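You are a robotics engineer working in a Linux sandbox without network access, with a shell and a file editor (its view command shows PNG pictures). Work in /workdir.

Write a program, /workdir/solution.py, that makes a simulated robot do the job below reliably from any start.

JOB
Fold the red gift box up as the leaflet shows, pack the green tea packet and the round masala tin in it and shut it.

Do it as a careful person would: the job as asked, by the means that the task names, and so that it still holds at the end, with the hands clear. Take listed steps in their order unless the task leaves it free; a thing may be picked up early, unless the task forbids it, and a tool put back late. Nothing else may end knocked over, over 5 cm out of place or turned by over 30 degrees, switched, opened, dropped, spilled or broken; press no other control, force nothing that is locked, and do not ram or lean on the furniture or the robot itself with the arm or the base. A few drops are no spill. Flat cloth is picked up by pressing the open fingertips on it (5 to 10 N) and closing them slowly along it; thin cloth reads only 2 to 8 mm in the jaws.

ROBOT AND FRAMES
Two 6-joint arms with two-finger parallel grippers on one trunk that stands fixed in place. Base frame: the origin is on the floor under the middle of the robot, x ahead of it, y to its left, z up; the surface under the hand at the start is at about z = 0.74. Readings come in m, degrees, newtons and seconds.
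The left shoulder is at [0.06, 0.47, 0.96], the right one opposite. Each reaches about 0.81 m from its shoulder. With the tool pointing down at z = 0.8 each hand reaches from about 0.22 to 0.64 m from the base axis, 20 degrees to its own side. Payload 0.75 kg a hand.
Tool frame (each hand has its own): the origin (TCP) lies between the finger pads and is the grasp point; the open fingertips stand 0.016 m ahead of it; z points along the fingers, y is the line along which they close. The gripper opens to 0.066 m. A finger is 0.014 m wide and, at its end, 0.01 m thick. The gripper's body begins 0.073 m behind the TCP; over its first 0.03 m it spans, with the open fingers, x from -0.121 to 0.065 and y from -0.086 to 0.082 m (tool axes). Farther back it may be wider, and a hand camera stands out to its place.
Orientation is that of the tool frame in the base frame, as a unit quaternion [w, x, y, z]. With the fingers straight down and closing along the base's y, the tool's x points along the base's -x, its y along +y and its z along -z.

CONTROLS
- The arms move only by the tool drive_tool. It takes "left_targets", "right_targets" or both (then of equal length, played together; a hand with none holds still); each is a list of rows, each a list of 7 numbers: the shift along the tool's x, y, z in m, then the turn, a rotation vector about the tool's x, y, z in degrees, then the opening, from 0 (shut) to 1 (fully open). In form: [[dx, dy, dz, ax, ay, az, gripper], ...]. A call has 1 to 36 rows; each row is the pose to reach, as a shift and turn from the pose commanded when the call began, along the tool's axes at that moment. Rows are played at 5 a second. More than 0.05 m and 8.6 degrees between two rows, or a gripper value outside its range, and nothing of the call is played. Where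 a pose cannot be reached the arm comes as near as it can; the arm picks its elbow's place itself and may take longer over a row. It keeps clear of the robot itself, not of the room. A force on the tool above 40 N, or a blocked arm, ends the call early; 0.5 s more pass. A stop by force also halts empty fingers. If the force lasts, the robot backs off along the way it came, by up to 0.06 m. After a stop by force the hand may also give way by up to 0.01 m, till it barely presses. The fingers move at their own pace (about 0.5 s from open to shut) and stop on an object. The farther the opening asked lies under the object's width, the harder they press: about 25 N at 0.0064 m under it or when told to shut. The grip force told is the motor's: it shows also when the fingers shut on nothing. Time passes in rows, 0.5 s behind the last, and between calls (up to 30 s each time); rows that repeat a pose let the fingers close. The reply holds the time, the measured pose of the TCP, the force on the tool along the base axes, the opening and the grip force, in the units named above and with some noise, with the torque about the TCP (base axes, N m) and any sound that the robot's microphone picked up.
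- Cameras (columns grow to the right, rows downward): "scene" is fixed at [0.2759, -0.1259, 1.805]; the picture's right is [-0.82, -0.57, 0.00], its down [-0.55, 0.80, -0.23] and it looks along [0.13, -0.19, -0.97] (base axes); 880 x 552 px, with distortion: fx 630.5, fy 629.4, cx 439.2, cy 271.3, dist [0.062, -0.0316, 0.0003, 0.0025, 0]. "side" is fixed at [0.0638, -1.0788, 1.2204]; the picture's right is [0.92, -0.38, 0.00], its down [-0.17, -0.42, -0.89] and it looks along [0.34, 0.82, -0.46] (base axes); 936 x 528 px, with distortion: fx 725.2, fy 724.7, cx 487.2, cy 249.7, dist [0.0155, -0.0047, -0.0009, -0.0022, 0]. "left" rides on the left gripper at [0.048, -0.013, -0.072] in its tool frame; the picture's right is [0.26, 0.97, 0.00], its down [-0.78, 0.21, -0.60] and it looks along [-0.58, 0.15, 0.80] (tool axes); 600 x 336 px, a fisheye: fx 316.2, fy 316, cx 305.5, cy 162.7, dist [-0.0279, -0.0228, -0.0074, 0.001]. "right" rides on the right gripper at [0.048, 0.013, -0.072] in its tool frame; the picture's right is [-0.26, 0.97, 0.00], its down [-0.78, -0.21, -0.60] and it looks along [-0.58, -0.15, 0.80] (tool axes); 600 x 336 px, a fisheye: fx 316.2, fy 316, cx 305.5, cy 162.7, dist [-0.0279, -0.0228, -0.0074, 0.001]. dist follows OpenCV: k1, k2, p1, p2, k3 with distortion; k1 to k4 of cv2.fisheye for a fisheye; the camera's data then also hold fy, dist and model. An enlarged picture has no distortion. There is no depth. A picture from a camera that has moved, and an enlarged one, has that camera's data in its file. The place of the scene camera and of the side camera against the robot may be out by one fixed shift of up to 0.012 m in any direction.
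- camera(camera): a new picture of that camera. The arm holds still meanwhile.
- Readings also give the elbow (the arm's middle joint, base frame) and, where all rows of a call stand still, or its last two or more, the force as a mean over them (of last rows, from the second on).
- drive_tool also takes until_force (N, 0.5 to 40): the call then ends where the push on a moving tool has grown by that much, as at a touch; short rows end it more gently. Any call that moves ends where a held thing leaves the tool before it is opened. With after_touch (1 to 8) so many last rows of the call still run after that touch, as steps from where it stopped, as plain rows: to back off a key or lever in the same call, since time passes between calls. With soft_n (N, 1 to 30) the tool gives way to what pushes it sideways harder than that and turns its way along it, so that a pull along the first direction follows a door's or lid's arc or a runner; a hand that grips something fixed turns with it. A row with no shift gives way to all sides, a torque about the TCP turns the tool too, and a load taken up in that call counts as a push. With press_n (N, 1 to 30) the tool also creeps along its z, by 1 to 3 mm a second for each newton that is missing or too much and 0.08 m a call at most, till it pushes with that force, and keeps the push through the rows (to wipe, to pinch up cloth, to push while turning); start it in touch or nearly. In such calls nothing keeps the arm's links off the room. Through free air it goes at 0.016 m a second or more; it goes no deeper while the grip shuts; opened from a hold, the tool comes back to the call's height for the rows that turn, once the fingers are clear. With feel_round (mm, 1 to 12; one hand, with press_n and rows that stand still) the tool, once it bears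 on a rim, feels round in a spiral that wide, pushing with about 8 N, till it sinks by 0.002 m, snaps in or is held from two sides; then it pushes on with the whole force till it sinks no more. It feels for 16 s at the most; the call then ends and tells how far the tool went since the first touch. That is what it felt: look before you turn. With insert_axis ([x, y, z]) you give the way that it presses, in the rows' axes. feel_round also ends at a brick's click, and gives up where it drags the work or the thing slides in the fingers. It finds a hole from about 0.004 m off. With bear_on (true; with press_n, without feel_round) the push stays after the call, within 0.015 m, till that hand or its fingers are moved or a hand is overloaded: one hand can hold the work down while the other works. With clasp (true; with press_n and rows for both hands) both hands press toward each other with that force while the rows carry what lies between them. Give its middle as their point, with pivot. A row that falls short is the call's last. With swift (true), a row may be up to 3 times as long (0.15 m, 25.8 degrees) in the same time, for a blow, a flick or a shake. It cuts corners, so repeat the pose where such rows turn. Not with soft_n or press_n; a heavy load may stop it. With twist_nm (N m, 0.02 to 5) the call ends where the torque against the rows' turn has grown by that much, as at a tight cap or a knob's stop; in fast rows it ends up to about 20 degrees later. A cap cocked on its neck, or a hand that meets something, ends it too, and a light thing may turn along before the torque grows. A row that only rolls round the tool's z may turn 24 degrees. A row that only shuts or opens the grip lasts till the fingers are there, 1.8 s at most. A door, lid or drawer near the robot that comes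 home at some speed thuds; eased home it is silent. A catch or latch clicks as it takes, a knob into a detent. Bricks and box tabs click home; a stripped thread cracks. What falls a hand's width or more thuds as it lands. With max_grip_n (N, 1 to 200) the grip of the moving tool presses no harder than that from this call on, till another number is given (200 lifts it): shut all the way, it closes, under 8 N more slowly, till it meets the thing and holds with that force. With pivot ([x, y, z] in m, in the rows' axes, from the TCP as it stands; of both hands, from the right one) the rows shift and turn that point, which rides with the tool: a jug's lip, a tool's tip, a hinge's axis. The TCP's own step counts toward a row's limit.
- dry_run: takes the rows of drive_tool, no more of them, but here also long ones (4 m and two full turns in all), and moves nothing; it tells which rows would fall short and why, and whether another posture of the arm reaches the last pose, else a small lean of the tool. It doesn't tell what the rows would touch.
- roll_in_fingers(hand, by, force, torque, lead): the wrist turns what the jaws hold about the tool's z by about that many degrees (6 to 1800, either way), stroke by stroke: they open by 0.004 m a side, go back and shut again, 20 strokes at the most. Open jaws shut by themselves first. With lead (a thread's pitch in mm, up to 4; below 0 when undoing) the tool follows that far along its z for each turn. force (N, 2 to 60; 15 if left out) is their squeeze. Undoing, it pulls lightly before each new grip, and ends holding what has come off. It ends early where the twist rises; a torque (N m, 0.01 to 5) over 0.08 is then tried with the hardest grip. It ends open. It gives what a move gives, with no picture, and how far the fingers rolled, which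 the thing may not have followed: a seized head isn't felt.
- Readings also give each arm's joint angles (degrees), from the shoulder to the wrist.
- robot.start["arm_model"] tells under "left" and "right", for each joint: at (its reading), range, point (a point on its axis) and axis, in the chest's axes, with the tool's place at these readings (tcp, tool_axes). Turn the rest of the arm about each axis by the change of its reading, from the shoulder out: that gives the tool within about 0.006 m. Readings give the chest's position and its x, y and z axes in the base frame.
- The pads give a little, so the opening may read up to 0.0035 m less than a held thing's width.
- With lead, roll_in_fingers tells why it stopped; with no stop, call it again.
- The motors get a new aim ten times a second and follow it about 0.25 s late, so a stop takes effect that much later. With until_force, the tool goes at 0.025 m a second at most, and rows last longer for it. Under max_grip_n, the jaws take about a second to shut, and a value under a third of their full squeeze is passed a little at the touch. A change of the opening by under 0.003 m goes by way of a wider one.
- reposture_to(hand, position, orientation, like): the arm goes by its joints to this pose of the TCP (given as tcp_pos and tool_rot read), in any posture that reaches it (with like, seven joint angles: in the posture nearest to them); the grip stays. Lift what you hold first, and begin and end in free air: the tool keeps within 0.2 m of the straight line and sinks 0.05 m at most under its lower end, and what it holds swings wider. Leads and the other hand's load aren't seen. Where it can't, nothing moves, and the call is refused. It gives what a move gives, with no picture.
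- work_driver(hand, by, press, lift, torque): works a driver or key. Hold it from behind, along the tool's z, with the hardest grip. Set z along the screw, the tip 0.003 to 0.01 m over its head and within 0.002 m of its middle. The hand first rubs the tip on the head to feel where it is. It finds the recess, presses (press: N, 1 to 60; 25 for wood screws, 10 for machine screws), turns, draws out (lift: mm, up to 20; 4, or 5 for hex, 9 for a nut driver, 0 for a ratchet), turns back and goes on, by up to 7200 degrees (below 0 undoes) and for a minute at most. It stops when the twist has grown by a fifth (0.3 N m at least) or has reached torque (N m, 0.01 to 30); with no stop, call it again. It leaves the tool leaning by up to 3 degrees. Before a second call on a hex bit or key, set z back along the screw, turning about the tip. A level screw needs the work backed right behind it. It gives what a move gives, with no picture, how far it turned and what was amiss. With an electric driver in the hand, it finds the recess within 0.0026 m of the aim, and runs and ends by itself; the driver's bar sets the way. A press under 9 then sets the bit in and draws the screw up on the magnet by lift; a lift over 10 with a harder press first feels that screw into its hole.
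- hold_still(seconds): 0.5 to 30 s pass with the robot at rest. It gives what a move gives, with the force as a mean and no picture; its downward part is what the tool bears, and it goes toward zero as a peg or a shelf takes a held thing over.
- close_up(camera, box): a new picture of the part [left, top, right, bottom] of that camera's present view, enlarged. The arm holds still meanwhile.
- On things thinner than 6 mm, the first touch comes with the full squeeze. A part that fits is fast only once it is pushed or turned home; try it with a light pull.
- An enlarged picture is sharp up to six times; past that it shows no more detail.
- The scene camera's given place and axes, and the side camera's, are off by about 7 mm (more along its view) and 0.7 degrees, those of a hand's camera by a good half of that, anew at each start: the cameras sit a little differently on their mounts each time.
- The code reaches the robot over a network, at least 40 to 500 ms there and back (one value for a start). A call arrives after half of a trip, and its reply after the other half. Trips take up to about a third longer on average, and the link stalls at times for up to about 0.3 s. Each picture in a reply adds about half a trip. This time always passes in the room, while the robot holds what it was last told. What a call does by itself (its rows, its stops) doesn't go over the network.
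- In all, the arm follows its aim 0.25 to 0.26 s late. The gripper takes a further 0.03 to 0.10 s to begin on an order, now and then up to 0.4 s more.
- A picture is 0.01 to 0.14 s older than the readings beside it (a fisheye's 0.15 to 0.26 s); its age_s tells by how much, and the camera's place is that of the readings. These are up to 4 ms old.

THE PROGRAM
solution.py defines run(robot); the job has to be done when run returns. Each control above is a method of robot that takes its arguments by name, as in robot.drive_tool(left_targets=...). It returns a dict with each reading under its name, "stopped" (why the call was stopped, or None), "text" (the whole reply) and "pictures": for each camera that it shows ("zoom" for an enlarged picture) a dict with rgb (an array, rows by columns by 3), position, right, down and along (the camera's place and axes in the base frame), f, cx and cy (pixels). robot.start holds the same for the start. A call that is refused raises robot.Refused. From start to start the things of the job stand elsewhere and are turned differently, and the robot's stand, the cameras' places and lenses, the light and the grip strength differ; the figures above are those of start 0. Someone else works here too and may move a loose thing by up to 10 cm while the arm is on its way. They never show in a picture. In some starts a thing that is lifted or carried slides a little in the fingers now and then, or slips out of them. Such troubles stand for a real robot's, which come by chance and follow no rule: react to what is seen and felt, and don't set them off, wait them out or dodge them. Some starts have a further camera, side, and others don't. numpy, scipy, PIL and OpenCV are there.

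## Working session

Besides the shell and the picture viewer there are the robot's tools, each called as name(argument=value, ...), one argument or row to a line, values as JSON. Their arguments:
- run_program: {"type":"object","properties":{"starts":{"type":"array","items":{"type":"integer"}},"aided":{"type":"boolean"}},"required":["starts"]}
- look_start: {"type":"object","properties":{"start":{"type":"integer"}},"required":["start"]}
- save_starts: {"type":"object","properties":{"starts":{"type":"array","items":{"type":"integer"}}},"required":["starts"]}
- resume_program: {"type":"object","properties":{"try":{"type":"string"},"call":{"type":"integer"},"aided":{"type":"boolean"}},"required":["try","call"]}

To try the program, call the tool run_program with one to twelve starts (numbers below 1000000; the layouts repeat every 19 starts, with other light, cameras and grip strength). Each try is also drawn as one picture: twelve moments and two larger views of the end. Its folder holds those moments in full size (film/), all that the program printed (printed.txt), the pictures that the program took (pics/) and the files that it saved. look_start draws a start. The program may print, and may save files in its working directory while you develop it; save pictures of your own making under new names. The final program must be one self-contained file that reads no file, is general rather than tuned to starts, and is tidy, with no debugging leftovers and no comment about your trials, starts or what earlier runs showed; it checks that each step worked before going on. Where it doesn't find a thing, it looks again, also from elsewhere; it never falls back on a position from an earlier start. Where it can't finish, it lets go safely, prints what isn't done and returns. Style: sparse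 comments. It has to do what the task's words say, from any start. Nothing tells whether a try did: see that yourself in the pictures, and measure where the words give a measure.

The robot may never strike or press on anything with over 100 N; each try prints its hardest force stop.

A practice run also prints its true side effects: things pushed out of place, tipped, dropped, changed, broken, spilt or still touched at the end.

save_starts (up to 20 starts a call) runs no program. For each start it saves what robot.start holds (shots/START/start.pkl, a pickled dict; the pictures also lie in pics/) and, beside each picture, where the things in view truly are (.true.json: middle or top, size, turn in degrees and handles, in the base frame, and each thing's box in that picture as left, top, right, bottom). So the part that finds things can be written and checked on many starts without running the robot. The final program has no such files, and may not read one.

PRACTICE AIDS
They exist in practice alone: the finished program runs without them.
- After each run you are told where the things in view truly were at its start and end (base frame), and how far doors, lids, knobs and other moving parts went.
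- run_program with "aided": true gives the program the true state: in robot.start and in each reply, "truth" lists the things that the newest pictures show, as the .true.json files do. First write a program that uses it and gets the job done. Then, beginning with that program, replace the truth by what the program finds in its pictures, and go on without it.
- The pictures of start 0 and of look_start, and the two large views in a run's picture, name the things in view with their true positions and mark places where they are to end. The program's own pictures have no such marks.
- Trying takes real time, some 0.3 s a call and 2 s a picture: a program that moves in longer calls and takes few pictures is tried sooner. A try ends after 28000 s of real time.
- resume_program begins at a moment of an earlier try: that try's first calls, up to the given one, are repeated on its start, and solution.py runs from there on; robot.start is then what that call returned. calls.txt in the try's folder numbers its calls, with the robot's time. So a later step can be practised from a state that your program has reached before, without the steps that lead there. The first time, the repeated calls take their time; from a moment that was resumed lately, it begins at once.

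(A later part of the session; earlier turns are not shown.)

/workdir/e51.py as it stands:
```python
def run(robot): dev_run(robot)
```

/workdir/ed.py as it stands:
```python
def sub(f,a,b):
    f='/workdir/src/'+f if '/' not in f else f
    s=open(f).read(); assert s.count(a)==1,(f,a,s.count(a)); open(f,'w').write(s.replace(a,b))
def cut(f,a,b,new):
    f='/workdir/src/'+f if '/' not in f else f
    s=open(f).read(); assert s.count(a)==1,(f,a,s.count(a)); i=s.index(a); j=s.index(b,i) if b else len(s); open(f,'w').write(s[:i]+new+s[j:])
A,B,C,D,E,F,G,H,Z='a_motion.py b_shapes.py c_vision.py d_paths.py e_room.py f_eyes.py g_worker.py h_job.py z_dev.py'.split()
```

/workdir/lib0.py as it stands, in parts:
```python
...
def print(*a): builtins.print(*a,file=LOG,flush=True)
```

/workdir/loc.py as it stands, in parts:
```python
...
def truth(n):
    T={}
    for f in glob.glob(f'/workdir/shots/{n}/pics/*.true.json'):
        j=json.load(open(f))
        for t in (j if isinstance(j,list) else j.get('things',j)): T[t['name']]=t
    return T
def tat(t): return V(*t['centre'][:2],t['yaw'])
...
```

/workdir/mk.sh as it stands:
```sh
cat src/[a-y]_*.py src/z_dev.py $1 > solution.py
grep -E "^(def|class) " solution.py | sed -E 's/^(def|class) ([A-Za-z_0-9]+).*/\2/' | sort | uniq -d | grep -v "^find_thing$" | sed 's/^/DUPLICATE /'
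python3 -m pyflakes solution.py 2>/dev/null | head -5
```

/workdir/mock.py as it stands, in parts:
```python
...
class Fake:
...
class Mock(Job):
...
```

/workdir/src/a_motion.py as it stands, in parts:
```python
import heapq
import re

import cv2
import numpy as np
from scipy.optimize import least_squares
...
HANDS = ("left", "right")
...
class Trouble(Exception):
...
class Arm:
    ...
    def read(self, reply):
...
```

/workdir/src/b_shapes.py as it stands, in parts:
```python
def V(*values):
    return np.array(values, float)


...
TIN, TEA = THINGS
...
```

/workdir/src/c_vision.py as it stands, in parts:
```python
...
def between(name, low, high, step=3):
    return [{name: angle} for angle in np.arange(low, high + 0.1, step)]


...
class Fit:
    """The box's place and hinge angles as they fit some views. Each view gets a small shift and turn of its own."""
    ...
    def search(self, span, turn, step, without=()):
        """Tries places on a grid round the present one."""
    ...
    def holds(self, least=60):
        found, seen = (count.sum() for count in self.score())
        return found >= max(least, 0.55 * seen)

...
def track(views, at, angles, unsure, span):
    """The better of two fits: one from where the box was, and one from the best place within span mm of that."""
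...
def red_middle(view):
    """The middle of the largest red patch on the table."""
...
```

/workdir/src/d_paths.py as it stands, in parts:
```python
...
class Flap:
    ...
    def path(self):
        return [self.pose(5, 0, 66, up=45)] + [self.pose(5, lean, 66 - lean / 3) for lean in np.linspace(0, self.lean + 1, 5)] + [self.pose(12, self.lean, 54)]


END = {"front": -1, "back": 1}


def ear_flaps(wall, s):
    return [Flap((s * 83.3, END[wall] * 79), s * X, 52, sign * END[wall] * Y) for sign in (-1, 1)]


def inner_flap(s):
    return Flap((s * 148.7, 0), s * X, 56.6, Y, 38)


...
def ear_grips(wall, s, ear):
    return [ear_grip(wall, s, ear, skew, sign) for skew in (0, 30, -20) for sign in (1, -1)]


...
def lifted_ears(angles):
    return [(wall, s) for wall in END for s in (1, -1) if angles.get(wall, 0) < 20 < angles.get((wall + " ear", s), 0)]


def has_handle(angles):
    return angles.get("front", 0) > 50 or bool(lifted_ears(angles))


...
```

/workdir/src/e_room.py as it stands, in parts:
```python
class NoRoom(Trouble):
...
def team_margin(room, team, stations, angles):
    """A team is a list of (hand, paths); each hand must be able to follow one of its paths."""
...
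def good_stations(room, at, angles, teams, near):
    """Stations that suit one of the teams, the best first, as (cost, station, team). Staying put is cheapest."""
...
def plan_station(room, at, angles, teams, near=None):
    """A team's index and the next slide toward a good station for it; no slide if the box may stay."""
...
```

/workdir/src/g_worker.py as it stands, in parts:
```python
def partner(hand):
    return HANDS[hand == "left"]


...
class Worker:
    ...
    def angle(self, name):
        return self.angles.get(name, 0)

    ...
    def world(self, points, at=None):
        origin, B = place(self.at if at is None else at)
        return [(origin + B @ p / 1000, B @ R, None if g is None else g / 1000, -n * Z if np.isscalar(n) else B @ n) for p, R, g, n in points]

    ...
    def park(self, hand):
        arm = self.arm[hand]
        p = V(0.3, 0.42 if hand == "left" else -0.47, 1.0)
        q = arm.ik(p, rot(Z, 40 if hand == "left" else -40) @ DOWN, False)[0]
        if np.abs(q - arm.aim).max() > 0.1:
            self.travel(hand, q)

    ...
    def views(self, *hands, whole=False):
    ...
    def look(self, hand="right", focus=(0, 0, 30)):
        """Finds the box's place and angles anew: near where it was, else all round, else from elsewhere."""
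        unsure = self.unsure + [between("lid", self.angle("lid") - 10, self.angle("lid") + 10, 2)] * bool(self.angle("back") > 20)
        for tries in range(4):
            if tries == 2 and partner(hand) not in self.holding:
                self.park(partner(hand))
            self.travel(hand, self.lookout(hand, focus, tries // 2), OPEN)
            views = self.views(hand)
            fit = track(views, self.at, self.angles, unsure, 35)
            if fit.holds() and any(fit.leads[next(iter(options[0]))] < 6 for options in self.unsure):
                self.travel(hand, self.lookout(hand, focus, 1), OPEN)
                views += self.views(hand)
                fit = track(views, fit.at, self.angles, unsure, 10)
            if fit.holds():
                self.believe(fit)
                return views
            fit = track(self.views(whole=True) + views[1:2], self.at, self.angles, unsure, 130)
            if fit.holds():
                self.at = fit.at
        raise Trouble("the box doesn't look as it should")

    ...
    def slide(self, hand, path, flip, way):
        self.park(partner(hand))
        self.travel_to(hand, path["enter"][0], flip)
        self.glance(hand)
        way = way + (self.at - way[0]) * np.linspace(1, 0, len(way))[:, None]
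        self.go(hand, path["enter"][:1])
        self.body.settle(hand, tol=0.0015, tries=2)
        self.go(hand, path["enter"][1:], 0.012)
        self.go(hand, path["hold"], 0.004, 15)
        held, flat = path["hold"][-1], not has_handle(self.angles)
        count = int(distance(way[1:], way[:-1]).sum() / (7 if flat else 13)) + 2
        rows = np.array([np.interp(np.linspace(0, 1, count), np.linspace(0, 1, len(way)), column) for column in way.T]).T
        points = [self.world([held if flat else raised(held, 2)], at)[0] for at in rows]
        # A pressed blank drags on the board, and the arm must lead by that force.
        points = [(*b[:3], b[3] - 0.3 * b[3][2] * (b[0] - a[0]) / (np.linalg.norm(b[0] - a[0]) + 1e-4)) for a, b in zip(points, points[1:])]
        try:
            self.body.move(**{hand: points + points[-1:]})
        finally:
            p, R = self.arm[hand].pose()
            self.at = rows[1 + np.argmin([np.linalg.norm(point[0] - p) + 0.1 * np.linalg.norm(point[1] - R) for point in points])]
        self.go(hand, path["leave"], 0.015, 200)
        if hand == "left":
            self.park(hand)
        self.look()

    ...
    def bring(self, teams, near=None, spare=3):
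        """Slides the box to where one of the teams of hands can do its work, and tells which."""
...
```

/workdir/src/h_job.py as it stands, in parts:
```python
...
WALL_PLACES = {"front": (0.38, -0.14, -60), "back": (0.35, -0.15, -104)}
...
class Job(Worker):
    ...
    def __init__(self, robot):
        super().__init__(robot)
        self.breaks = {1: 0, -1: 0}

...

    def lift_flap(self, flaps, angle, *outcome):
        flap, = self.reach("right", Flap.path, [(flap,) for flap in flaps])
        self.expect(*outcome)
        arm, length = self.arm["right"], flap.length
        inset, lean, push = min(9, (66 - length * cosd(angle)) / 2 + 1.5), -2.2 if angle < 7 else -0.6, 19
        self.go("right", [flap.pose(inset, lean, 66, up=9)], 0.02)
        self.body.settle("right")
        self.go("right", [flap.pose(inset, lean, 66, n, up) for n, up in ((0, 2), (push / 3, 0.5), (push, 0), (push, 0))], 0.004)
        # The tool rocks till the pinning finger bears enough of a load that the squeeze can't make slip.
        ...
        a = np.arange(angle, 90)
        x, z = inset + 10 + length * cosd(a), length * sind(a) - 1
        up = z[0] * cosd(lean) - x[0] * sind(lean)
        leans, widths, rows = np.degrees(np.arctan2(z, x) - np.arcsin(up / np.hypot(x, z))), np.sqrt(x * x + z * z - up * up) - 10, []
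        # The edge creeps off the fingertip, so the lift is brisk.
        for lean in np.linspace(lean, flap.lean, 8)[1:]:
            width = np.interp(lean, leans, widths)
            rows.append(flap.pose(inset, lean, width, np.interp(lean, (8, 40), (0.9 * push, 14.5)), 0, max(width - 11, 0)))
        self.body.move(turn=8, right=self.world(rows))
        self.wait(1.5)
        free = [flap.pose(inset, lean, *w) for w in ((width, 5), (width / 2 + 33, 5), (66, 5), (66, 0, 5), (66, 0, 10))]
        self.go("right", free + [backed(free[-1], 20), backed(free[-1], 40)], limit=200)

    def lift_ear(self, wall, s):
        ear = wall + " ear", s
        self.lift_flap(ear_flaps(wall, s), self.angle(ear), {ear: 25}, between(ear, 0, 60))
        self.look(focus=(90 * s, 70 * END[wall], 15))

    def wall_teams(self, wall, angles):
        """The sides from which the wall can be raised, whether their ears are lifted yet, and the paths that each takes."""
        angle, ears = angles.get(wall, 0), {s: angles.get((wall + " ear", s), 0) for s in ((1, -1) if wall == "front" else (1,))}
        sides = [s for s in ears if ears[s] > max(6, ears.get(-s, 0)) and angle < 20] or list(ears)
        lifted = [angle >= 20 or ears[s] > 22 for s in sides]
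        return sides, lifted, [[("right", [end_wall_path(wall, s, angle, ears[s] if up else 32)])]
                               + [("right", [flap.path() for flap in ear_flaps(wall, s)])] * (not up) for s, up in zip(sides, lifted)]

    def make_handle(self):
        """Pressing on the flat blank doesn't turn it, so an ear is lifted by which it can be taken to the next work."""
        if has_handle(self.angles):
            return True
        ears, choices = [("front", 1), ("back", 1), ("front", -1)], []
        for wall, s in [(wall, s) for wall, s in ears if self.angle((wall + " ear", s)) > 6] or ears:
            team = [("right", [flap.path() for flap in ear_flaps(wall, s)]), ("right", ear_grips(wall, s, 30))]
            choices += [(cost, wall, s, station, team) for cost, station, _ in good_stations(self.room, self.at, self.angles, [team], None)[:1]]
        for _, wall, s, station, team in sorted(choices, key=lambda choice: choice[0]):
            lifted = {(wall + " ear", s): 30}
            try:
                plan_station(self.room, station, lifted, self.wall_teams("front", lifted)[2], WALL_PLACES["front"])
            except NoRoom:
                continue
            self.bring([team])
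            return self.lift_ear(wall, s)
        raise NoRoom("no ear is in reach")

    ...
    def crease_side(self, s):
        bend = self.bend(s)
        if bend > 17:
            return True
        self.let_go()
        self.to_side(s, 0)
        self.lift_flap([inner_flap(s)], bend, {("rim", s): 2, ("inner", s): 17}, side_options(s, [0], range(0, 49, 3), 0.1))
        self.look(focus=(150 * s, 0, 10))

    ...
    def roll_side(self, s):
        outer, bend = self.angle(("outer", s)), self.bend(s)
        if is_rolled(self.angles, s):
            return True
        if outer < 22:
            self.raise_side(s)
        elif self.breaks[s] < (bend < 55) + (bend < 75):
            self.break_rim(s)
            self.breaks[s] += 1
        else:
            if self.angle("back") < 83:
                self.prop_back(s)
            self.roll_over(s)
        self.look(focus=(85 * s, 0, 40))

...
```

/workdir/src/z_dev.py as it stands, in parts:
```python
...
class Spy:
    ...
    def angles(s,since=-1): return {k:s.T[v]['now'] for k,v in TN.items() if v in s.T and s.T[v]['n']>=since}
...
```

```bash
cd /workdir && cp -r src src_bak_0110 && cat > t40.py <<'EOF'
from ed import *
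s=open('src/'+H).read()
i=s.index('    def lift_flap'); j=s.index('    def lift_ear')
body=s[i:j].replace('def lift_flap(self, flaps','def lift_flap(self, hand, flaps').replace('"right"','hand').replace('right=self.world(rows)','**{hand: self.world(rows)}')
open('src/'+H,'w').write(s[:i]+body+s[j:])
cut(H,'    def lift_ear','    def wall_teams','''    def lift_ear(self, hand, wall, s):
        ear = wall + " ear", s
        self.tries[hand, wall, s] += 1
        self.park(partner(hand))
        self.lift_flap(hand, ear_flaps(wall, s), self.angle(ear), {ear: 25}, between(ear, 0, 60))
        self.look(hand, (90 * s, 70 * END[wall], 15))
        self.park("left")

''')
sub(H,'self.breaks = {1: 0, -1: 0}','self.tries = Counter()')
sub(H,'elif self.breaks[s] < (bend','elif self.tries["rim", s] < (bend')
sub(H,'self.breaks[s] += 1','self.tries["rim", s] += 1')
sub(H,'self.lift_flap([inner_flap(s)]','self.lift_flap("right", [inner_flap(s)]')
sub(H,'''            return self.lift_ear(wall, s)
        ear = wall''','''            return self.lift_ear("right", wall, s)
        ear = wall''')
cut(H,'        for wall, s in [(wall, s) for wall, s in ears if','        raise NoRoom("no ear','''        for hand, (wall, s) in product(HANDS, [(wall, s) for wall, s in ears if self.angle((wall + " ear", s)) > 6] or ears):
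            team = [(hand, [flap.path() for flap in ear_flaps(wall, s)]), (hand, ear_grips(wall, s, 30))]
            extra = 45 * (hand == "left") + 100 * (self.tries[hand, wall, s] // 3)
            choices += [(cost + extra, hand, wall, s, station, team) for cost, station, _ in good_stations(self.room, self.at, self.angles, [team], None)[:1]]
        for _, hand, wall, s, station, team in sorted(choices, key=lambda choice: choice[0]):
            lifted = {(wall + " ear", s): 30}
            try:
                plan_station(self.room, station, lifted, self.wall_teams("front", lifted)[2], WALL_PLACES["front"])
            except NoRoom:
                continue
            self.bring([team])
            return self.lift_ear(hand, wall, s)
''')
sub(H,'ears[s] > 22 for','ears[s] > LIFTED for')
sub(D,'''if angles.get(wall, 0) < 20 < angles.get((wall + " ear", s), 0)]''','''if angles.get(wall, 0) < 20 and angles.get((wall + " ear", s), 0) > LIFTED]''')
sub(D,'END = {"front": -1, "back": 1}\n','END = {"front": -1, "back": 1}\nLIFTED = 26\n')
sub(A,'import re\n','import re\nfrom collections import Counter\nfrom itertools import product\n')
sub(G,'''        held, flat = path["hold"][-1], not has_handle(self.angles)
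''','''        held, flat = path["hold"][-1], not has_handle(self.angles)
        if not flat and self.arm[hand].width < 0.00045:
            raise Trouble("the fingers have missed the card")
''')
sub(G,'''            fit = track(self.views(whole=True) + views[1:2], self.at, self.angles, unsure, 130)
            if fit.holds():
                self.at = fit.at
''','''            views = self.views(whole=True) + views[1:2]
            fit = track(views, self.at, self.angles, unsure, 130)
            if not fit.holds():
                fit = Fit(views[:1], red_middle(views[0]) * (1, 1, 0), self.angles)
                fit.search(130, 180, 13)
                fit = track(views, fit.at, self.angles, unsure, 35)
            if fit.holds():
                self.at = fit.at
''')
EOF
python3 t40.py && cat src/c_vision.py
```

```text
def balance(rgb):
    """The colour that grey things have in this camera."""
    rgb = cv2.GaussianBlur(rgb.astype(np.float32), (0, 0), 1).reshape(-1, 3) + 3
    neutral = (np.abs(np.log(rgb / rgb[:, 1:2])).max(1) < 0.25) & (rgb[:, 1] > np.percentile(rgb[:, 1], 55))
    return np.median(rgb[neutral], 0) if neutral.sum() > 500 else np.full(3, 160.0)


def given_pose(picture):
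    return np.array(picture["position"], float), Rot.from_matrix(np.c_[picture["right"], picture["down"], picture["along"]]).as_matrix()


class View:
    """A picture, where it was taken from, and by how many mm and degrees that may be out."""

    def __init__(self, picture, eye, R, grey, slack):
        self.picture, self.eye, self.R, self.grey, self.slack = picture, eye, R, grey, slack
        self.rgb = (cv2.GaussianBlur(picture["rgb"].astype(np.float32), (0, 0), 0.7) + 3) / grey.astype(np.float32)
        r, g, b = np.moveaxis(self.rgb, 2, 0)
        red = (r > 1.55 * g) & (r * b > 1.45 * g * g) & (r > 0.24)
        clear = (r * b < 1.25 * g * g) & (g > 0.27)
        self.layers = np.dstack([r - g, red, clear]).astype(np.float32)
        self.free = np.ones(r.shape, np.float32)

    def pixels(self, points):
        c = self.picture
        x, y, z = np.moveaxis((points - self.eye) @ self.R, -1, 0)
        d = c.get("dist")
        if c.get("model") == "fisheye":
            r = np.hypot(x, y) + 1e-12
            t = np.minimum(np.arctan2(r, z), 1.25)
            k = t * (1 + t ** 2 * (d[0] + t ** 2 * (d[1] + t ** 2 * (d[2] + t ** 2 * d[3])))) / r * np.where(t < 1.25, 1, 3)
            a, b = x * k, y * k
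        else:
            a, b = x / np.maximum(z, 0.01), y / np.maximum(z, 0.01)
            if d is not None:
                r = np.minimum(a * a + b * b, 1.2)
                k = 1 + r * (d[0] + r * (d[1] + r * d[4]))
                a, b = a * k + 2 * d[2] * a * b + d[3] * (r + 2 * a * a), b * k + d[2] * (r + 2 * b * b) + 2 * d[3] * a * b
        return np.stack([c["cx"] + c["f"] * a, c["cy"] + c.get("fy", c["f"]) * b], -1).astype(np.float32)

    def sample(self, image, points):
        uv = self.pixels(points).reshape(-1, 2)
        rows = np.resize(uv, (len(uv) // 1000 + 1, 1000, 2))
        values = cv2.remap(image, rows, None, cv2.INTER_LINEAR).reshape(-1, *image.shape[2:])
        return values[:len(uv)].reshape(points.shape[:-1] + image.shape[2:])

    def hide(self, points):
        cv2.fillConvexPoly(self.free, cv2.convexHull(np.round(self.pixels(points)).astype(np.int32)), 0)

    def done_hiding(self):
        self.layers[..., 1:] *= self.free[..., None]


def contour(angles, eye):
    """The edges that a camera at eye sees, in the box's frame: outlines, and edges in front of red."""
    placed = unfold(angles).values()
    R, t = np.array([p[0] for p in placed]), np.array([p[1] for p in placed])
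    owner = EDGES[:, 4].astype(int)
    P = np.einsum("nij,nj->ni", R[owner], np.insert(EDGES[:, :2], 2, 1, 1)) + t[owner]
    out, normal = np.einsum("nij,nj->ni", R[owner][..., :2], EDGES[:, 2:4]), R[owner][..., 2]
    far = np.linalg.norm(P - eye, axis=1)
    ray = (P - eye) / far[:, None]
    across = np.cross(np.cross(normal, out), ray)
    sine = np.linalg.norm(across, axis=1) + 1e-9
    across /= sine[:, None]
    eyes = np.einsum("kji,kj->ki", R, eye - t)[:, None]

    def first_hit(points):
        d = (points - eye) @ R
        s = (1 - eyes[..., 2]) / np.where(d[..., 2] == 0, 1e-9, d[..., 2])
        u, v = (np.clip((eyes[..., i] + s * d[..., i] + mid) * 2 + 0.5, 0, top).astype(int) for i, mid, top in ((0, 215, 859), (1, 125, 819)))
        s = np.where((LABELS[v, u] == np.arange(len(R))[:, None]) & (s > 0), s, np.inf)
        return s.min(0), s.argmin(0)

    hit = {s: np.isfinite(first_hit(P + s * across)[0]) for s in (-4, -1.2, 1.2, 4)}
    facing = (out * ray).sum(1) < 0
    own = np.sign((across * out).sum(1))
    side = (hit[-4] & ~hit[1.2] & ~hit[4]).astype(int) - (hit[4] & ~hit[-1.2] & ~hit[-4])
    half = np.abs((normal * across).sum(1))
    folded = LABELS[tuple((((EDGES[:, :2] + 0.9 * EDGES[:, 2:4] + (215, 125)) * 2 + 0.5).astype(int)).T[::-1])] >= 0
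    cut = facing & ~folded
    depth, behind = first_hit(P + 2.5 * own[:, None] * across)
    shaded = ((depth - 1) * far > 6) & (np.abs((normal * R[behind][..., 2]).sum(1)) < 0.8)
    on_red = hit[-4] & hit[4] & ~folded & (cut & (half > 0.55) | shaded) & (P[:, 2] > 12)
    keep = ((side * own > 0) | (side != 0) & (half > 0.9) | on_red) & (first_hit(P)[0] > 1 - 4 / far) & (sine > 0.3)
    across = across * np.where(on_red, own, side)[:, None]
    P = P + across * np.where(cut, -half * ~on_red, half)[:, None]
    return P[keep], across[keep], on_red[keep], owner[keep], far[keep]


def responses(view, points, across, on_red, far, reach):
    """How much the picture looks like each edge at offsets across it; also the offsets in mm, and which edges are in sight."""
    pixel = far / view.picture["f"]
    per_mm = 2 / np.median(pixel)
    pad, n = int(6 + 2.2 * per_mm), int(reach * per_mm) + 1
    offsets = pixel[:, None] * np.arange(-n - pad, n + pad + 1) / 2
    layers = view.sample(view.layers, points[:, None] + across[:, None] * offsets[..., None] / 1000)

    def at(layer, shift):
        return layers[:, pad + shift:pad + shift + 2 * n + 1, layer]

    step = (at(0, -2) - at(0, 2)) / (np.abs(at(0, -5)) + 0.08) * at(1, -5) * at(2, pad)
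    w = int(3 + per_mm)
    low = np.minimum(at(0, -w), at(0, w))
    ridge = (low - at(0, 0)) / (np.abs(low) + 0.08) * at(1, -w) * at(1, w)
    shade = np.abs(at(0, -2) - at(0, 2)) / (np.maximum(at(0, -5), at(0, 5)).clip(0) + 0.08) * at(1, -5) * at(1, 5)
    sight = np.minimum((at(1, -pad) + at(2, -pad))[:, n], (at(1, pad) + at(2, pad))[:, n]) > 0.5
    return np.where(on_red[:, None], np.maximum(1.4 * ridge, 1.3 * shade), step), offsets[:, pad:-pad], sight


def between(name, low, high, step=3):
    return [{name: angle} for angle in np.arange(low, high + 0.1, step)]


def is_rolled(angles, s):
    return angles.get(("outer", s), 0) > 84 and angles.get(("rim", s), 0) + angles.get(("inner", s), 0) > 165


def rolled_side(s):
    return {(name, s): 90 for name in ("outer", "rim", "inner", "front ear", "back ear")}


def distinct(pixels, size):
    """How many edge points these are, if those that fall on the same spot of the picture count as one."""
    return (1.15 / np.exp(-0.5 * cdist(pixels, pixels, "sqeuclidean") / size ** 2).sum(1)).sum()


class Fit:
    """The box's place and hinge angles as they fit some views. Each view gets a small shift and turn of its own."""

    def __init__(self, views, at, angles):
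        self.views, self.at, self.angles = views, np.array(at, float), dict(angles)
        self.drift, self.leads = np.zeros((len(views), 6)), {}

    def locked(self):
        return [name for s in (1, -1) if is_rolled(self.angles, s) for name in rolled_side(s)]

    def edges(self, k, angles=None, without=()):
        view, (origin, B) = self.views[k], place(self.at)
        origin, B = origin + B @ self.drift[k, :3] / 1000, B @ exp(np.radians(self.drift[k, 3:]))
        edges = contour(angles or self.angles, (view.eye - origin) @ B * 1000)
        without = {*without, *[(wall + " ear", s) for wall in ("front", "back") for s in (1, -1) if is_rolled(angles or self.angles, s)]}
        keep = ~np.isin(edges[3], [i for i, name in enumerate(NAMES) if set(lineage(name)) & without])
        P, across, on_red, owner, far = (e[keep] for e in edges)
        return P, across, owner, (origin + P @ B.T / 1000, across @ B.T, on_red, far)

    def matches(self, angles=None, reach=1.5):
        """Per view its edges, the panel of each, which are found and which are in sight but missing."""
        for k, view in enumerate(self.views):
            _, _, owner, edges = self.edges(k, angles)
            if len(owner):
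                strength, offsets, sight = responses(view, *edges, reach)
                hit = (strength * np.exp(-0.25 * (offsets / reach) ** 2)).max(1) > 0.22
                yield view, edges, owner, hit, sight & ~hit

    def score(self):
        """Per panel, how many of its edge points are found and how many are in sight."""
        found, seen = np.zeros((2, len(NAMES)))
        for _, _, owner, hit, missing in self.matches():
            found += np.bincount(owner, hit, len(NAMES))
            seen += np.bincount(owner, hit | missing, len(NAMES))
        return found, seen

    def merit(self, option={}, reach=2.5):
        total = 0
        for view, (points, _, on_red, far), _, hit, missing in self.matches({**self.angles, **option}, reach):
            pixels, size = view.pixels(points), 2.2 * view.picture["f"] / np.median(far)
            total += sum(w * distinct(pixels[which], size) for w, which in ((1, hit), (-0.8, missing & ~on_red), (-0.35, missing & on_red)))
        return total

    def search(self, span, turn, step, without=()):
        """Tries places on a grid round the present one."""
        line = np.arange(-span, span + 0.1, step) / 1000
        shifts = np.stack(np.meshgrid(line, line, 0), -1).reshape(-1, 1, 3)
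        start, best = self.at, -np.inf
        for yaw in np.arange(-turn, turn + 0.1, step / 2.5):
            self.at, total = start + (0, 0, yaw), -np.linalg.norm(shifts[:, 0], axis=1) * 20 - abs(yaw) * 0.02
            for k, view in enumerate(self.views):
                points, across, on_red, _ = self.edges(k, without=without)[3]
                points, gap = points[~on_red][::2] + shifts, across[~on_red][::2] * 0.0009 * step
                inner, outer = view.sample(view.layers, points - gap), view.sample(view.layers, points + gap + gap * 1.5 / step)
                total += (inner[..., 1] * outer[..., 2] - 0.5 * inner[..., 2] - 0.5 * outer[..., 1]).sum(1)
            if total.max() > best:
                best, found = total.max(), self.at + shifts[total.argmax(), 0]
        self.at = found

    def holds(self, least=60):
        found, seen = (count.sum() for count in self.score())
        return found >= max(least, 0.55 * seen)

    def choose(self, options):
        """Takes the best of several sets of angles, favouring those near the present one, and notes its lead over unlike ones."""
        values = np.array([list(option.values()) for option in options], float)
        change = np.abs(values - [self.angles.get(name, 0) for name in options[0]]).sum(1)
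        merits = [self.merit(option) for option in options] - 0.15 * np.minimum(change, 40)
        best = merits.argmax()
        self.angles.update(options[best])
        self.leads[next(iter(options[0]))] = merits[best] - merits[np.abs(values - values[best]).sum(1) > 20].max(initial=-np.inf)

    def settle(self, unsure):
        """Finds the place by the panels whose angles are known, then the other angles among their options."""
        names = {name for options in unsure for name in options[0]}
        self.refine({name: 2 for name in self.angles if name not in names}, without=names)
        for options in sorted(unsure, key=lambda options: len(lineage(next(iter(options[0]))))):
            self.choose(options)
        self.refine({name: 5 if name in names else 2 for name in self.angles})
        return self

    def review(self):
        """Tries other angles for each panel whose edges are not where they should be."""
        found, seen = self.score()
        for k, name in list(enumerate(NAMES))[1:]:
            if seen[k] > 5 and found[k] < 0.45 * seen[k] and name[0] != "rim" and name not in self.locked():
                kept, angle, merit = dict(self.angles), self.angles.get(name, 0), self.merit()
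                self.choose(between(name, max(angle - 72, -20), min(angle + 72, 130), 4))
                if abs(self.angles[name] - angle) > 5 and self.merit() > merit + 10:
                    self.refine({name: 5})
                    found, seen = self.score()
                else:
                    self.angles = kept

    def refine(self, loose, reaches=(7, 5, 3.5, 2.5, 2), without=(), slack=20):
        """Moves the model onto the nearest edges. loose tells by how many degrees each hinge may be out."""
        loose = {name: spread for name, spread in loose.items() if name not in self.locked()}
        hinges, n = list(loose), 3 + len(loose)
        spread = np.r_[[slack, slack, slack / 2], list(loose.values()), np.concatenate([np.repeat(v.slack, 3) for v in self.views])]
        moved = np.r_[np.zeros(n), self.drift.ravel()]
        for reach in reaches:
            J, error, weight = [np.zeros((0, len(spread)))], [[]], [[]]
            placed = unfold(self.angles)
            for k, view in enumerate(self.views):
                P, across, owner, edges = self.edges(k, without=without)
                if not len(P):
                    continue
                strength, offsets, _ = responses(view, *edges, reach)
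                best = (strength * np.exp(-0.5 * (offsets / reach) ** 2))[:, 1:-1].argmax(1) + 1
                a, b, c = (strength[np.arange(len(P)), best + i] for i in (-1, 0, 1))
                pixel = 2 * (offsets[:, 1] - offsets[:, 0])
                error.append(offsets[np.arange(len(P)), best] + np.clip((c - a) / np.maximum(4 * b - 2 * a - 2 * c, 1e-3), -1, 1) * pixel / 2)
                weight.append((b > 0.22) / (0.8 + pixel ** 2 + 0.15 * reach ** 2))
                rows, moment = np.zeros((len(P), len(spread))), np.radians(np.cross(P, across))
                rows[:, :3] = np.c_[across[:, :2], moment[:, 2]]
                rows[:, n + 6 * k:n + 6 * k + 6] = np.c_[across, moment]
                for j, name in enumerate(hinges):
                    (R, t), (_, at, out, _) = placed[name], PANELS[name]
                    rides = np.array([name in lineage(other) for other in NAMES])[owner]
                    rows[:, 3 + j] = rides * np.radians(np.cross(P - R @ V(*at, 1) - t, across) @ R @ np.cross(V(*out, 0), Z))
                J.append(rows)
            J, error, weight = np.vstack(J), np.concatenate(error), np.concatenate(weight)
            d = np.zeros(len(spread))
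            for width in np.linspace(reach, max(reach / 4, 0.7), 7):
                w = weight / (1 + ((error - J @ d) / width) ** 2) ** 2
                self.doubt = np.linalg.inv(J.T @ (J * w[:, None]) + np.diag(spread ** -2.0))
                d = self.doubt @ (J.T @ (w * error) - moved / spread ** 2)
            moved += d
            self.at = self.at + np.r_[(place(self.at)[1] @ V(*d[:2], 0))[:2] / 1000, d[2]]
            self.angles.update({name: self.angles.get(name, 0) + d[3 + j] for j, name in enumerate(hinges)})
            self.drift = moved[n:].reshape(-1, 6).copy()


def track(views, at, angles, unsure, span):
    """The better of two fits: one from where the box was, and one from the best place within span mm of that."""
    near, far, names = Fit(views, at, angles), Fit(views, at, angles), {name for options in unsure for name in options[0]}
    far.search(span, span / 2.5, span / 10 + 3, names)
    far.search(span / 10 + 2, span / 25 + 1.5, 3, names)
    fits = [far] + [near] * bool(distance(near.at, far.at) > 7)
    best = max((fit.settle(unsure) for fit in fits), key=lambda fit: fit.merit(reach=1.5))
    best.review()
    return best


def top_view(view, image, low, high, z, step):
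    x, y = np.meshgrid(np.arange(low[0], high[0], step), np.arange(low[1], high[1], step))
    points = np.dstack([x, y, np.full(x.shape, z)])
    return view.sample(image, points), points


def red_middle(view):
    """The middle of the largest red patch on the table."""
    red, points = top_view(view, view.layers[..., 1].copy(), (0, -0.9), (0.9, 0.9), BOARD_Z, 0.004)
    count, labels, stats, _ = cv2.connectedComponentsWithStats(cv2.morphologyEx((red > 0.5).astype(np.uint8), cv2.MORPH_CLOSE, np.ones((3, 3))))
    if count < 2:
        raise Trouble("no red card is in sight")
    return points[labels == 1 + stats[1:, cv2.CC_STAT_AREA].argmax()].mean(0)


def find_board(view, near):
    """The work board's middle and yaw; its y points away from the robot."""
    r, g, b = np.moveaxis(view.rgb, 2, 0)
    wood = (r > 1.25 * b) & (r > 1.15 * g) & (view.layers[..., 1] < 0.5)
    grey = (r < 1.2 * b) & (b < 1.25 * r) & (g > 0.3)
    kinds = np.dstack([wood, grey | (view.layers[..., 1] > 0.5)]).astype(np.float32) * view.free[..., None]
    rim = rim_points(both_halves([(420, -210), (420, 210)]), 30)
    best = V(*near[:2], -90)
    for span, turn, step in ((240, 90, 24), (30, 6, 8), (9, 1.5, 3)):
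        line = np.arange(-span, span + 1, step) / 1000
        grid = best + np.stack(np.meshgrid(line, line, np.arange(-turn, turn, step / 6)), -1).reshape(-1, 3)
        inner, outer = (view.sample(kinds, to_world(grid, np.insert(rim[:, :2] + s * (2 + 0.7 * step) * rim[:, 2:], 2, 0, 1))) for s in (-1, 1))
        best = grid[(inner[..., 1] * outer[..., 0] - inner[..., 0]).sum(1).argmax()]
    return best if place(best)[1][:2, 1] @ best[:2] > 0 else best + (0, 0, 180)


def find_thing(view, name, near, span, height=0):
    """Where the tin or the packet is within span mm of near, and how well it shows (0 to 1)."""
    r, g, b = np.moveaxis(np.log(view.rgb), 2, 0)
    if name == TEA:
        colour = np.clip((np.minimum(g - r, g - b + 0.03) - 0.02) / 0.07, 0, 1)
    else:
        colour = np.clip((g - b - 0.1) / 0.2, 0, 1) * np.clip((0.9 * (g - b) - (r - g) + 0.08) / 0.12, 0, 1) * (r > g - 0.12)
    colour = (colour * (g > -2.2) * view.free).astype(np.float32)
    outline, best, turn = np.array(THINGS[name], float), V(*near[:2], 0), 90
    for step in (6, 2, 0.7):
        line = np.arange(-span, span + 0.1, step) / 1000
        shifts = np.stack(np.meshgrid(line, line, 0), -1).reshape(-1, 1, 3)
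        start, top = best, -np.inf
        layers = np.dstack([cv2.dilate(colour, None, iterations=int(step > 5 and name == TIN)), colour, g])
        for yaw in np.arange(-turn, turn + 0.1, 1.5 * step) if name == TEA else [0]:
            at = start + (0, 0, yaw)
            eye = to_local(at, view.eye)[0]
            foot = eye[:2] + (outline - eye[:2]) * (1 - 17 / (eye[2] - height))
            rim = rim_points(cv2.convexHull(np.vstack([outline, foot]).astype(np.float32))[:, 0], 7)

            def ring(gap):
                return view.sample(layers, to_world(at, np.insert(rim[:, :2] + gap * rim[:, 2:], 2, height + 17, 1)) + shifts)

            inner, outer = ring(-1.2 - step / 3), ring(1.5 + step / 2)
            score = (inner[..., 0] - outer[..., 1]).mean(1)
            if name == TIN:
                lighter = np.median(ring(-12)[..., 2], 1) - np.median(ring(9)[..., 2], 1)
                score = np.maximum(score, 0) * np.clip(0.4 + 3 * lighter, 0, 1)
            if score.max() > top:
                top, best = score.max(), at + shifts[score.argmax(), 0]
        span, turn = 1.5 * step, 1.5 * step
    return best, top
```

```bash
cd /workdir && sh mk.sh e51.py && cat mock.py | head -70 && (export OMP_NUM_THREADS=1; (UPTO=crease_side timeout 280 python3 mock.py -v 10 > mockA.txt 2>&1 &) ; timeout 280 python3 mock.py 0 > mockB.txt 2>&1; sleep 5; cat mockA.txt | cut -c1-160 | tail -40; tail -5 mockB.txt)
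```

```text
from loc import *
import traceback
_g={}
for _f in sorted(glob.glob('/workdir/src/[a-y]_*.py')): exec(compile(open(_f).read(),_f,'exec'))
class Fake:
    class Refused(Exception): pass
    def __init__(s,n):
        s.start=load(n); s.r={k:v for k,v in s.start.items() if k!='pictures'}; s.a={h:Arm(s.start,h) for h in HANDS}; s.t=0; s.n=0; s.min={h:0 for h in HANDS}
        s.r.update(text='',stopped=None)
    def put(s,h,p,R,q=None):
        a=s.a[h]; q=a.nearest(p+TIP*R[:,2],R,a.q if q is None else q)[0]; x,y,z,w=Rot.from_matrix(R).as_quat()
        s.r.update({h+'_tcp_pos':p,h+'_tool_rot':[w,x,y,z],h+'_joint angles':np.insert(np.degrees(q*a.sign),2,0)}); a.read(s.r)
    def drive_tool(s,max_grip_n=None,**k):
        for key,rows in k.items():
            h=key.split('_')[0]; p0,R0=s.a[h].told; p0=p0-TIP*R0[:,2]; last=np.zeros(7); assert 1<=len(rows)<=36
            for r in rows:
                r=np.array(r); assert np.linalg.norm(r[:3]-last[:3])<.0501,('step',r,last)
                assert np.degrees(np.linalg.norm(log(exp(np.radians(last[3:6])).T@exp(np.radians(r[3:6])))))<8.6; last=r
                s.put(h,p0+R0@r[:3],R0@exp(np.radians(r[3:6])))
            s.r[h+'_grip_width']=max(r[6]*OPEN,s.min[h])
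        s.t+=len(rows)/5+.8; s.n+=1; return dict(s.r)
    def reposture_to(s,hand,position,orientation,like):
        w,x,y,z=orientation; s.put(hand,np.array(position),Rot.from_quat([x,y,z,w]).as_matrix(),np.radians(like)[JOINTS]*s.a[hand].sign); s.t+=5; s.n+=1; return dict(s.r)
    def hold_still(s,seconds): s.t+=seconds+.3; s.n+=1; return dict(s.r)
    def camera(s,camera): s.t+=.5; s.n+=1; return {'pictures':s.start['pictures']}
def find_thing(view,name,near,span,height=0): return V(*near),.9
Body.settle=lambda s,*a,**k: setattr(s.robot,'t',s.robot.t+1.5)
class Mock(Job):
    def find_blank(s): return None
    def calibrate(s,hand):
        s.park(partner(hand)); s.park(hand); s.find_blank(); vs=s.viewpoints(hand,15 if hand=='right' else 11); s.out+=' %d views'%len(vs)
        for q in vs: s.travel(hand,q,OPEN)
        s.park(hand); s.calibrated.add(hand)
    def find_thing(s,name):
        if name in s.room.things: s.out+=' RAKED'; s.room.things[name]=s.room.things[name]+(-.06,.035,0)
        else: s.room.things[name]=tat(s.T[name])
    def check_things(s): pass
    def glance(s,h): s.robot.t+=2
    def has(s,h,n): return True
    def look(s,hand='right',focus=(0,0,30)):
        q=s.lookout(hand,focus,0); s.out+=' L' if q is not s.arm[hand].aim else ' NOLOOKOUT'; s.travel(hand,q); s.unsure=[]; s.robot.t+=3; return [None]
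    def slide(s,h,path,flip,way): s.out+=' [%s %s]'%(h[0]+str(path['hold'][-1][0][:2].round()),way[-1]); super().slide(h,path,flip,way)
    def pick(s,name,*g): s.out+=' pick%s'%(g,); super().pick(name,*g)
    def set_down(s,hand,path,at=None): s.out+=' down%s'%(at,); super().set_down(hand,path,at)
    def achieve(s,step,*args,**k):
        if step.__name__==UPTO: raise Trouble('end')
        s.out=''; t0,c0=s.robot.t,time.process_time()
        def logged(*a):
            try: return step(*a)
            except Trouble as e: s.out+='\n     TROUBLE %s %s'%(e,[f.name for f in traceback.extract_tb(e.__traceback__)][1:6]); raise
        try: super().achieve(logged,*args,moves=5+2*(step.__name__ in('clear_place',)))
        finally:
            if VERB or 'TROUBLE' in s.out or 'NOLOOK' in s.out: print('  ',step.__name__,*args,'sim %.0f cpu %.0f'%(s.robot.t-t0,time.process_time()-c0),re.sub(' +',' ',s.out),flush=True)
VERB='-v' in sys.argv
import os; UPTO=os.environ.get('UPTO')
if __name__=='__main__':
  for n in map(int,[a for a in sys.argv[1:] if a!='-v']):
    r=Fake(n); j=Mock(r); j.T={**truth(n%19+19*(n<19)),**truth(n)}; j.at=tat(j.T['red gift box']); j.room.board=tat(j.T['grey work board']); c0=time.process_time()
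    j.eyes.view=lambda *a,**k: None
    print('LAYOUT',n,flush=True); j.work(); print('  total sim %.0f calls %d cpu %.0f'%(r.t,r.n,time.process_time()-c0),flush=True)
LAYOUT 10
   get_ready right sim 74 cpu 7  15 views
   clear_place sim 44 cpu 3  pick('left', 330, 15, 0) down[0.456 0.114 0. ]
   get_ready left sim 53 cpu 4  11 views
LAYOUT 0
Stopped: it didn't come out right. Not done: lifting an ear, the front wall, the back wall, creasing a side, a back ear, a front ear, the left side wall, the right side wall, packing the tin, making room for the tea, packing the tea, the left wing, the right wing, the tuck flap, shutting the lid.
  total sim 392 calls 141 cpu 32
```

```bash
cd /workdir && pkill -f mock.py; python3 - <<'EOF'
from ed import *
sub(H,'{ear: 25}','{ear: 30}')
EOF
grep -h "look.*[fb]e[+-][0-9]" runs/082*/log.txt | grep -v "| f[0-9]" | sed 's/.*|//' | head -30
sh mk.sh e51.py && (export OMP_NUM_THREADS=1; (UPTO=crease_side timeout 280 python3 mock.py -v 10 > mockA.txt 2>&1 &) ; timeout 280 python3 mock.py 0 > mockB.txt 2>&1; sleep 5; cat mockA.txt | cut -c1-200 | tail -40; tail -5 mockB.txt)
```

```text
 fe+24
 fe+6
 fe+35
 fe+36
 be+3
 be+32
 be+33
 fe+3 be+33
 fe+32 be+33
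 fe+5
 fe+35
 fe+36
 be+31
 be+32
 be+32
 fe+5 be+32
 fe+33 be+31
 fe-11
 fe-39
 fe-39
 be+6
 be+35
 be+35
 fe+4 be+35
 fe+34 be+35
 fe+14
 fe+40
 fe+40
 fe+23
 fe+22 o-4 r-2
LAYOUT 10
   get_ready right sim 74 cpu 7  15 views
   clear_place sim 44 cpu 4  pick('left', 330, 15, 0) down[0.456 0.114 0. ]
   get_ready left sim 53 cpu 4  11 views
   make_handle sim 49 cpu 14  [r[-175. 0.] [ 0.285 -0.2 -158. ]] L L
 TROUBLE the fingers have missed the card ['raise_wall', 'bring', 'slide', 'slide'] L [r[100. -89.] [ 0.405 -0.16 -60. ]]
 TROUBLE the fingers have missed the card ['raise_wall', 'bring', 'slide', 'slide'] L [r[100. -89.] [ 0.405 -0.16 -60. ]]
 TROUBLE the fingers have missed the card ['raise_wall', 'bring', 'slide', 'slide']
Stopped: the fingers have missed the card. Not done: the front wall, the back wall, creasing a side, a back ear, a front ear, the left side wall, the right side wall, packing the tin, making room for the tea, packing the tea, the left wing, the right wing, the tuck flap, shutting the lid.
  total sim 370 calls 127 cpu 35
```

```bash
cd /workdir && pkill -f mock.py; sed -i "s/s.min={h:0 for h in HANDS}/s.min={h:0.001 for h in HANDS}/" mock.py && grep -A22 "STEP 3" runs/082_start29/log.txt | cut -c1-220 | head -50; cat > t41.py <<'EOF'
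import sys; sys.argv=['x']
from mock import *
n=10
r=Fake(n); j=Mock(r); j.T={**truth(29),**truth(n)}; j.at=tat(j.T['red gift box']); j.room.board=tat(j.T['grey work board'])
j.room.things={TIN:V(0.456,0.114,0),TEA:tat(j.T[TEA])}
print(j.at,j.room.things,j.room.board)
for hand,(wall,s) in product(HANDS,[("front", 1), ("back", 1), ("front", -1)]):
    team = [(hand, [flap.path() for flap in ear_flaps(wall, s)]), (hand, ear_grips(wall, s, 30))]
    g=good_stations(j.room,j.at,{},[team],None)[:2]
    print(hand,wall,s,[(round(c),st.round(3),team_margin(j.room,team,st[None],{}).round(1)) for c,st,_ in g])
EOF
OMP_NUM_THREADS=1 python3 t41.py
```

```text
STEP 3 make_handle call 139 t244
   thing 140 tea 120 0 score 0.53 err [-0.6 -0.5  0.4]
   thing 140 mas 120 0 score 0.65 err [ 0.7 -0.3  0. ]
  slide 140 right [-175.    0.    4.] 0 [   0.307   -0.189 -158.279] [   0.285   -0.2   -158.279]
   glance 144 t264 209/276 e -0.2 -0.1 0.1  
   look 154 t276 466/559 e 0.6 -0.8 -0.2  | 
  slid off by [-0.7 -1.7  0.8]
   glance 159 t285 219/308 e -0.0 -1.2 -0.2  
  TEXT 174 right hand out of reach, approached as far as the arm can: row 7 (row 7: the arm would meet the robot's body; short by 0.005 m and 4.0 degrees)
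  TROUBLE 174 a hand fell short of its aim ['make_handle', 'lift_ear', 'lift_flap', 'move', 'play']
  TEXT 177 right hand out of reach, approached as far as the arm can: row 1 (row 1: the arm would meet the robot's body; short by 0.014 m and 0.0 degrees)
  TEXT 178 right hand out of reach, approached as far as the arm can: row 1 (row 1: the arm would meet the robot's body; short by 0.023 m and 1.0 degrees)
   look 185 t323 422/521 e -0.5 -0.8 -0.3  | 
STEP 3 make_handle call 185 t323
   thing 186 tea 120 0 score 0.55 err [-0.5 -0.3 -0.6]
   thing 186 mas 120 0 score 0.65 err [ 0.8 -0.2  0. ]
  slide 186 right [-175.    0.    4.] 0 [   0.274   -0.211 -157.563] [   0.3     -0.2   -157.563]
   glance 191 t348 187/277 e 0.2 -0.8 -0.2  
   look 202 t362 474/562 e 0.2 -0.4 0.3  | 
  slid off by [-3.2  1.  -0.4]
   glance 207 t371 232/313 e -0.3 -0.5 0.3  
   look 231 t409 375/479 e -0.6 -0.6 0.1  | 
STEP 3 make_handle call 231 t409
   glance 237 t427 222/307 e -0.3 -1.0 0.2  
   look 261 t465 372/467 e -0.0 -0.2 0.0  | 
STEP 3 make_handle call 261 t465
   glance 267 t483 202/286 e 0.1 -0.3 0.0  
   look 290 t520 361/463 e -0.5 -0.6 -0.3  | 
STEP 3 make_handle call 290 t520
   glance 296 t537 190/282 e -0.2 -0.8 -0.2  
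  TEXT 310 right hand out of reach, approached as far as the arm can: row 7 (row 7: the arm would meet the robot's body; short by 0.005 m and 4.0 degrees)
  TROUBLE 310 a hand fell short of its aim ['make_handle', 'lift_ear', 'lift_flap', 'move', 'play']
  TEXT 312 right hand out of reach, approached as far as the arm can: row 1 (row 1: the arm would meet the robot's body; short by 0.003 m and 0.0 degrees)
   look 318 t571 413/518 e -0.8 -0.1 0.0  | 
STEP 3 make_handle call 318 t571
   thing 319 tea 120 0 score 0.54 err [-0.4 -0.1 -0.6]
   thing 319 mas 120 0 score 0.66 err [ 0.9 -0.1  0. ]
  slide 319 right [-175.    0.    4.] 0 [   0.266   -0.214 -160.269] [   0.285   -0.22  -160.269]
   glance 324 t588 179/276 e -0.2 -0.0 0.1  
   look 335 t601 461/557 e 0.2 -0.8 -0.4  | 
  slid off by [-2.4  4.6 -1.4]
   glance 340 t610 208/297 e -0.3 -1.3 -0.4  
  TEXT 354 right hand out of reach, approached as far as the arm can: row 7 (row 7: the arm would meet the robot's body; short by 0.004 m and 4.0 degrees)
  TROUBLE 354 a hand fell short of its aim ['make_handle', 'lift_ear', 'lift_flap', 'move', 'play']
   look 363 t645 343/459 e -0.4 -0.9 0.2  | 
STEP 3 make_handle call 363 t645
   thing 364 tea 120 0 score 0.53 err [-0.3 -0.6 -0.6]
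   thing 364 mas 120 0 score 0.65 err [1.1 0.1 0. ]
  slide 364 right [-175.    0.    4.] 0 [   0.27    -0.22  -162.087] [   0.285   -0.22  -162.087]
   glance 369 t662 178/276 e -0.3 -0.6 0.3  
[   0.303   -0.187 -158.   ] {'round masala tin': array([0.456, 0.114, 0.   ]), 'green tea packet': array([ 0.579,  0.129, 48.   ])} [   0.371   -0.204 -135.   ]
left front 1 []
left back 1 []
left front -1 [(112, array([   0.315,   -0.1  , -158.   ]), array([6.9])), (161, array([   0.285,   -0.12 , -158.   ]), array([3.3]))]
right front 1 []
right back 1 [(88, array([   0.39,   -0.1 , -158.  ]), array([12.8])), (110, array([   0.405,   -0.08 , -158.   ]), array([7.7]))]
right front -1 [(153, array([   0.285,   -0.2  , -158.   ]), array([3.3]))]
```

```bash
cd /workdir && python3 - <<'EOF'
from ed import *
cut(H,'            extra = 45 *','        for _, hand, wall, s, station','''            for cost, station, _ in good_stations(self.room, self.at, self.angles, [team], None)[:1]:
                cramped = team_margin(self.room, team, station[None], self.angles)[0] < 4
                choices.append((cost + 100 * ((hand == "left") + cramped + self.tries[hand, wall, s] // 3), hand, wall, s, station, team))
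''')
EOF
sh mk.sh e51.py && (export OMP_NUM_THREADS=1; (UPTO=crease_side timeout 280 python3 mock.py -v 10 > mockA.txt 2>&1 &) ; timeout 280 python3 mock.py -v 0 > mockB.txt 2>&1; sleep 5; cat mockA.txt | cut -c1-200 | tail -40; cut -c1-200 mockB.txt)
```

```text
LAYOUT 10
   get_ready right sim 74 cpu 6  15 views
   clear_place sim 44 cpu 4  pick('left', 330, 15, 0) down[0.456 0.114 0. ]
   get_ready left sim 53 cpu 4  11 views
   make_handle sim 62 cpu 19  [r[-175. 0.] [ 0.315 -0.1 -158. ]] L L
   raise_wall front sim 101 cpu 16  [l[-100. -89.] [ 0.255 -0.18 -157.5 ]] L [r[-100. -89.] [ 0.3 -0.14 -270. ]] L L
   raise_wall back sim 116 cpu 7  [r[ 28. -59.] [ 0.33 -0.12 -105. ]] L L L
Stopped: end. Not done: creasing a side, a back ear, a front ear, the left side wall, the right side wall, packing the tin, making room for the tea, packing the tea, the left wing, the right wing, the
  total sim 456 calls 143 cpu 57
LAYOUT 0
   get_ready right sim 83 cpu 6  15 views
   clear_place sim 77 cpu 12  pick('right', 330, 15, 0) down[ 0.138 -0.761 60. ] pick('right', 0, 15, 0) down[ 0.244 -0.654 210. ]
   get_ready left sim 50 cpu 4  11 views
   make_handle sim 32 cpu 3  L
   raise_wall front sim 78 cpu 5  [r[100. -89.] [ 0.405 -0.16 -60. ]] L L
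   raise_wall back sim 101 cpu 7  [r[ 28. -59.] [ 0.36 -0.2 -105. ]] L L L
   crease_side 1 sim 59 cpu 9  [r[ 28. -59.] [ 0.39 -0.16 -112.5 ]] L L
   fold_ear back 1 sim 55 cpu 9  L
   fold_ear front 1 sim 34 cpu 1  L
   crease_side -1 sim 70 cpu 5  [r[ 28. -59.] [ 0.405 -0.2 -277.5 ]] L L
   fold_ear back -1 sim 54 cpu 4  L
   fold_ear front -1 sim 39 cpu 1  L
   roll_side -1 sim 115 cpu 4  L L L
   roll_side 1 sim 239 cpu 26  L [r[ 28. -59.] [ 0.405 -0.16 -97.5 ]] L L L [r[ 28. -59.] [ 0.435 -0.1 -120. ]] L L L
   pack round masala tin sim 58 cpu 9  pick('right', 330, 20, 0) downNone L
   make_room sim 22 cpu 0  L
   pack green tea packet sim 48 cpu 6  pick('right', 0, 12, 0) downNone L
   fold_wing -1 sim 80 cpu 5  [r[ 28. -59.] [ 0.45 -0.12 -82.5 ]] L L
   fold_wing 1 sim 53 cpu 2  L
   fold_tuck sim 47 cpu 4  [r[ 28. -59.] [ 0.405 -0.16 -97.5 ]] L L
   shut_lid sim 31 cpu 1  L
  total sim 1429 calls 434 cpu 123
```

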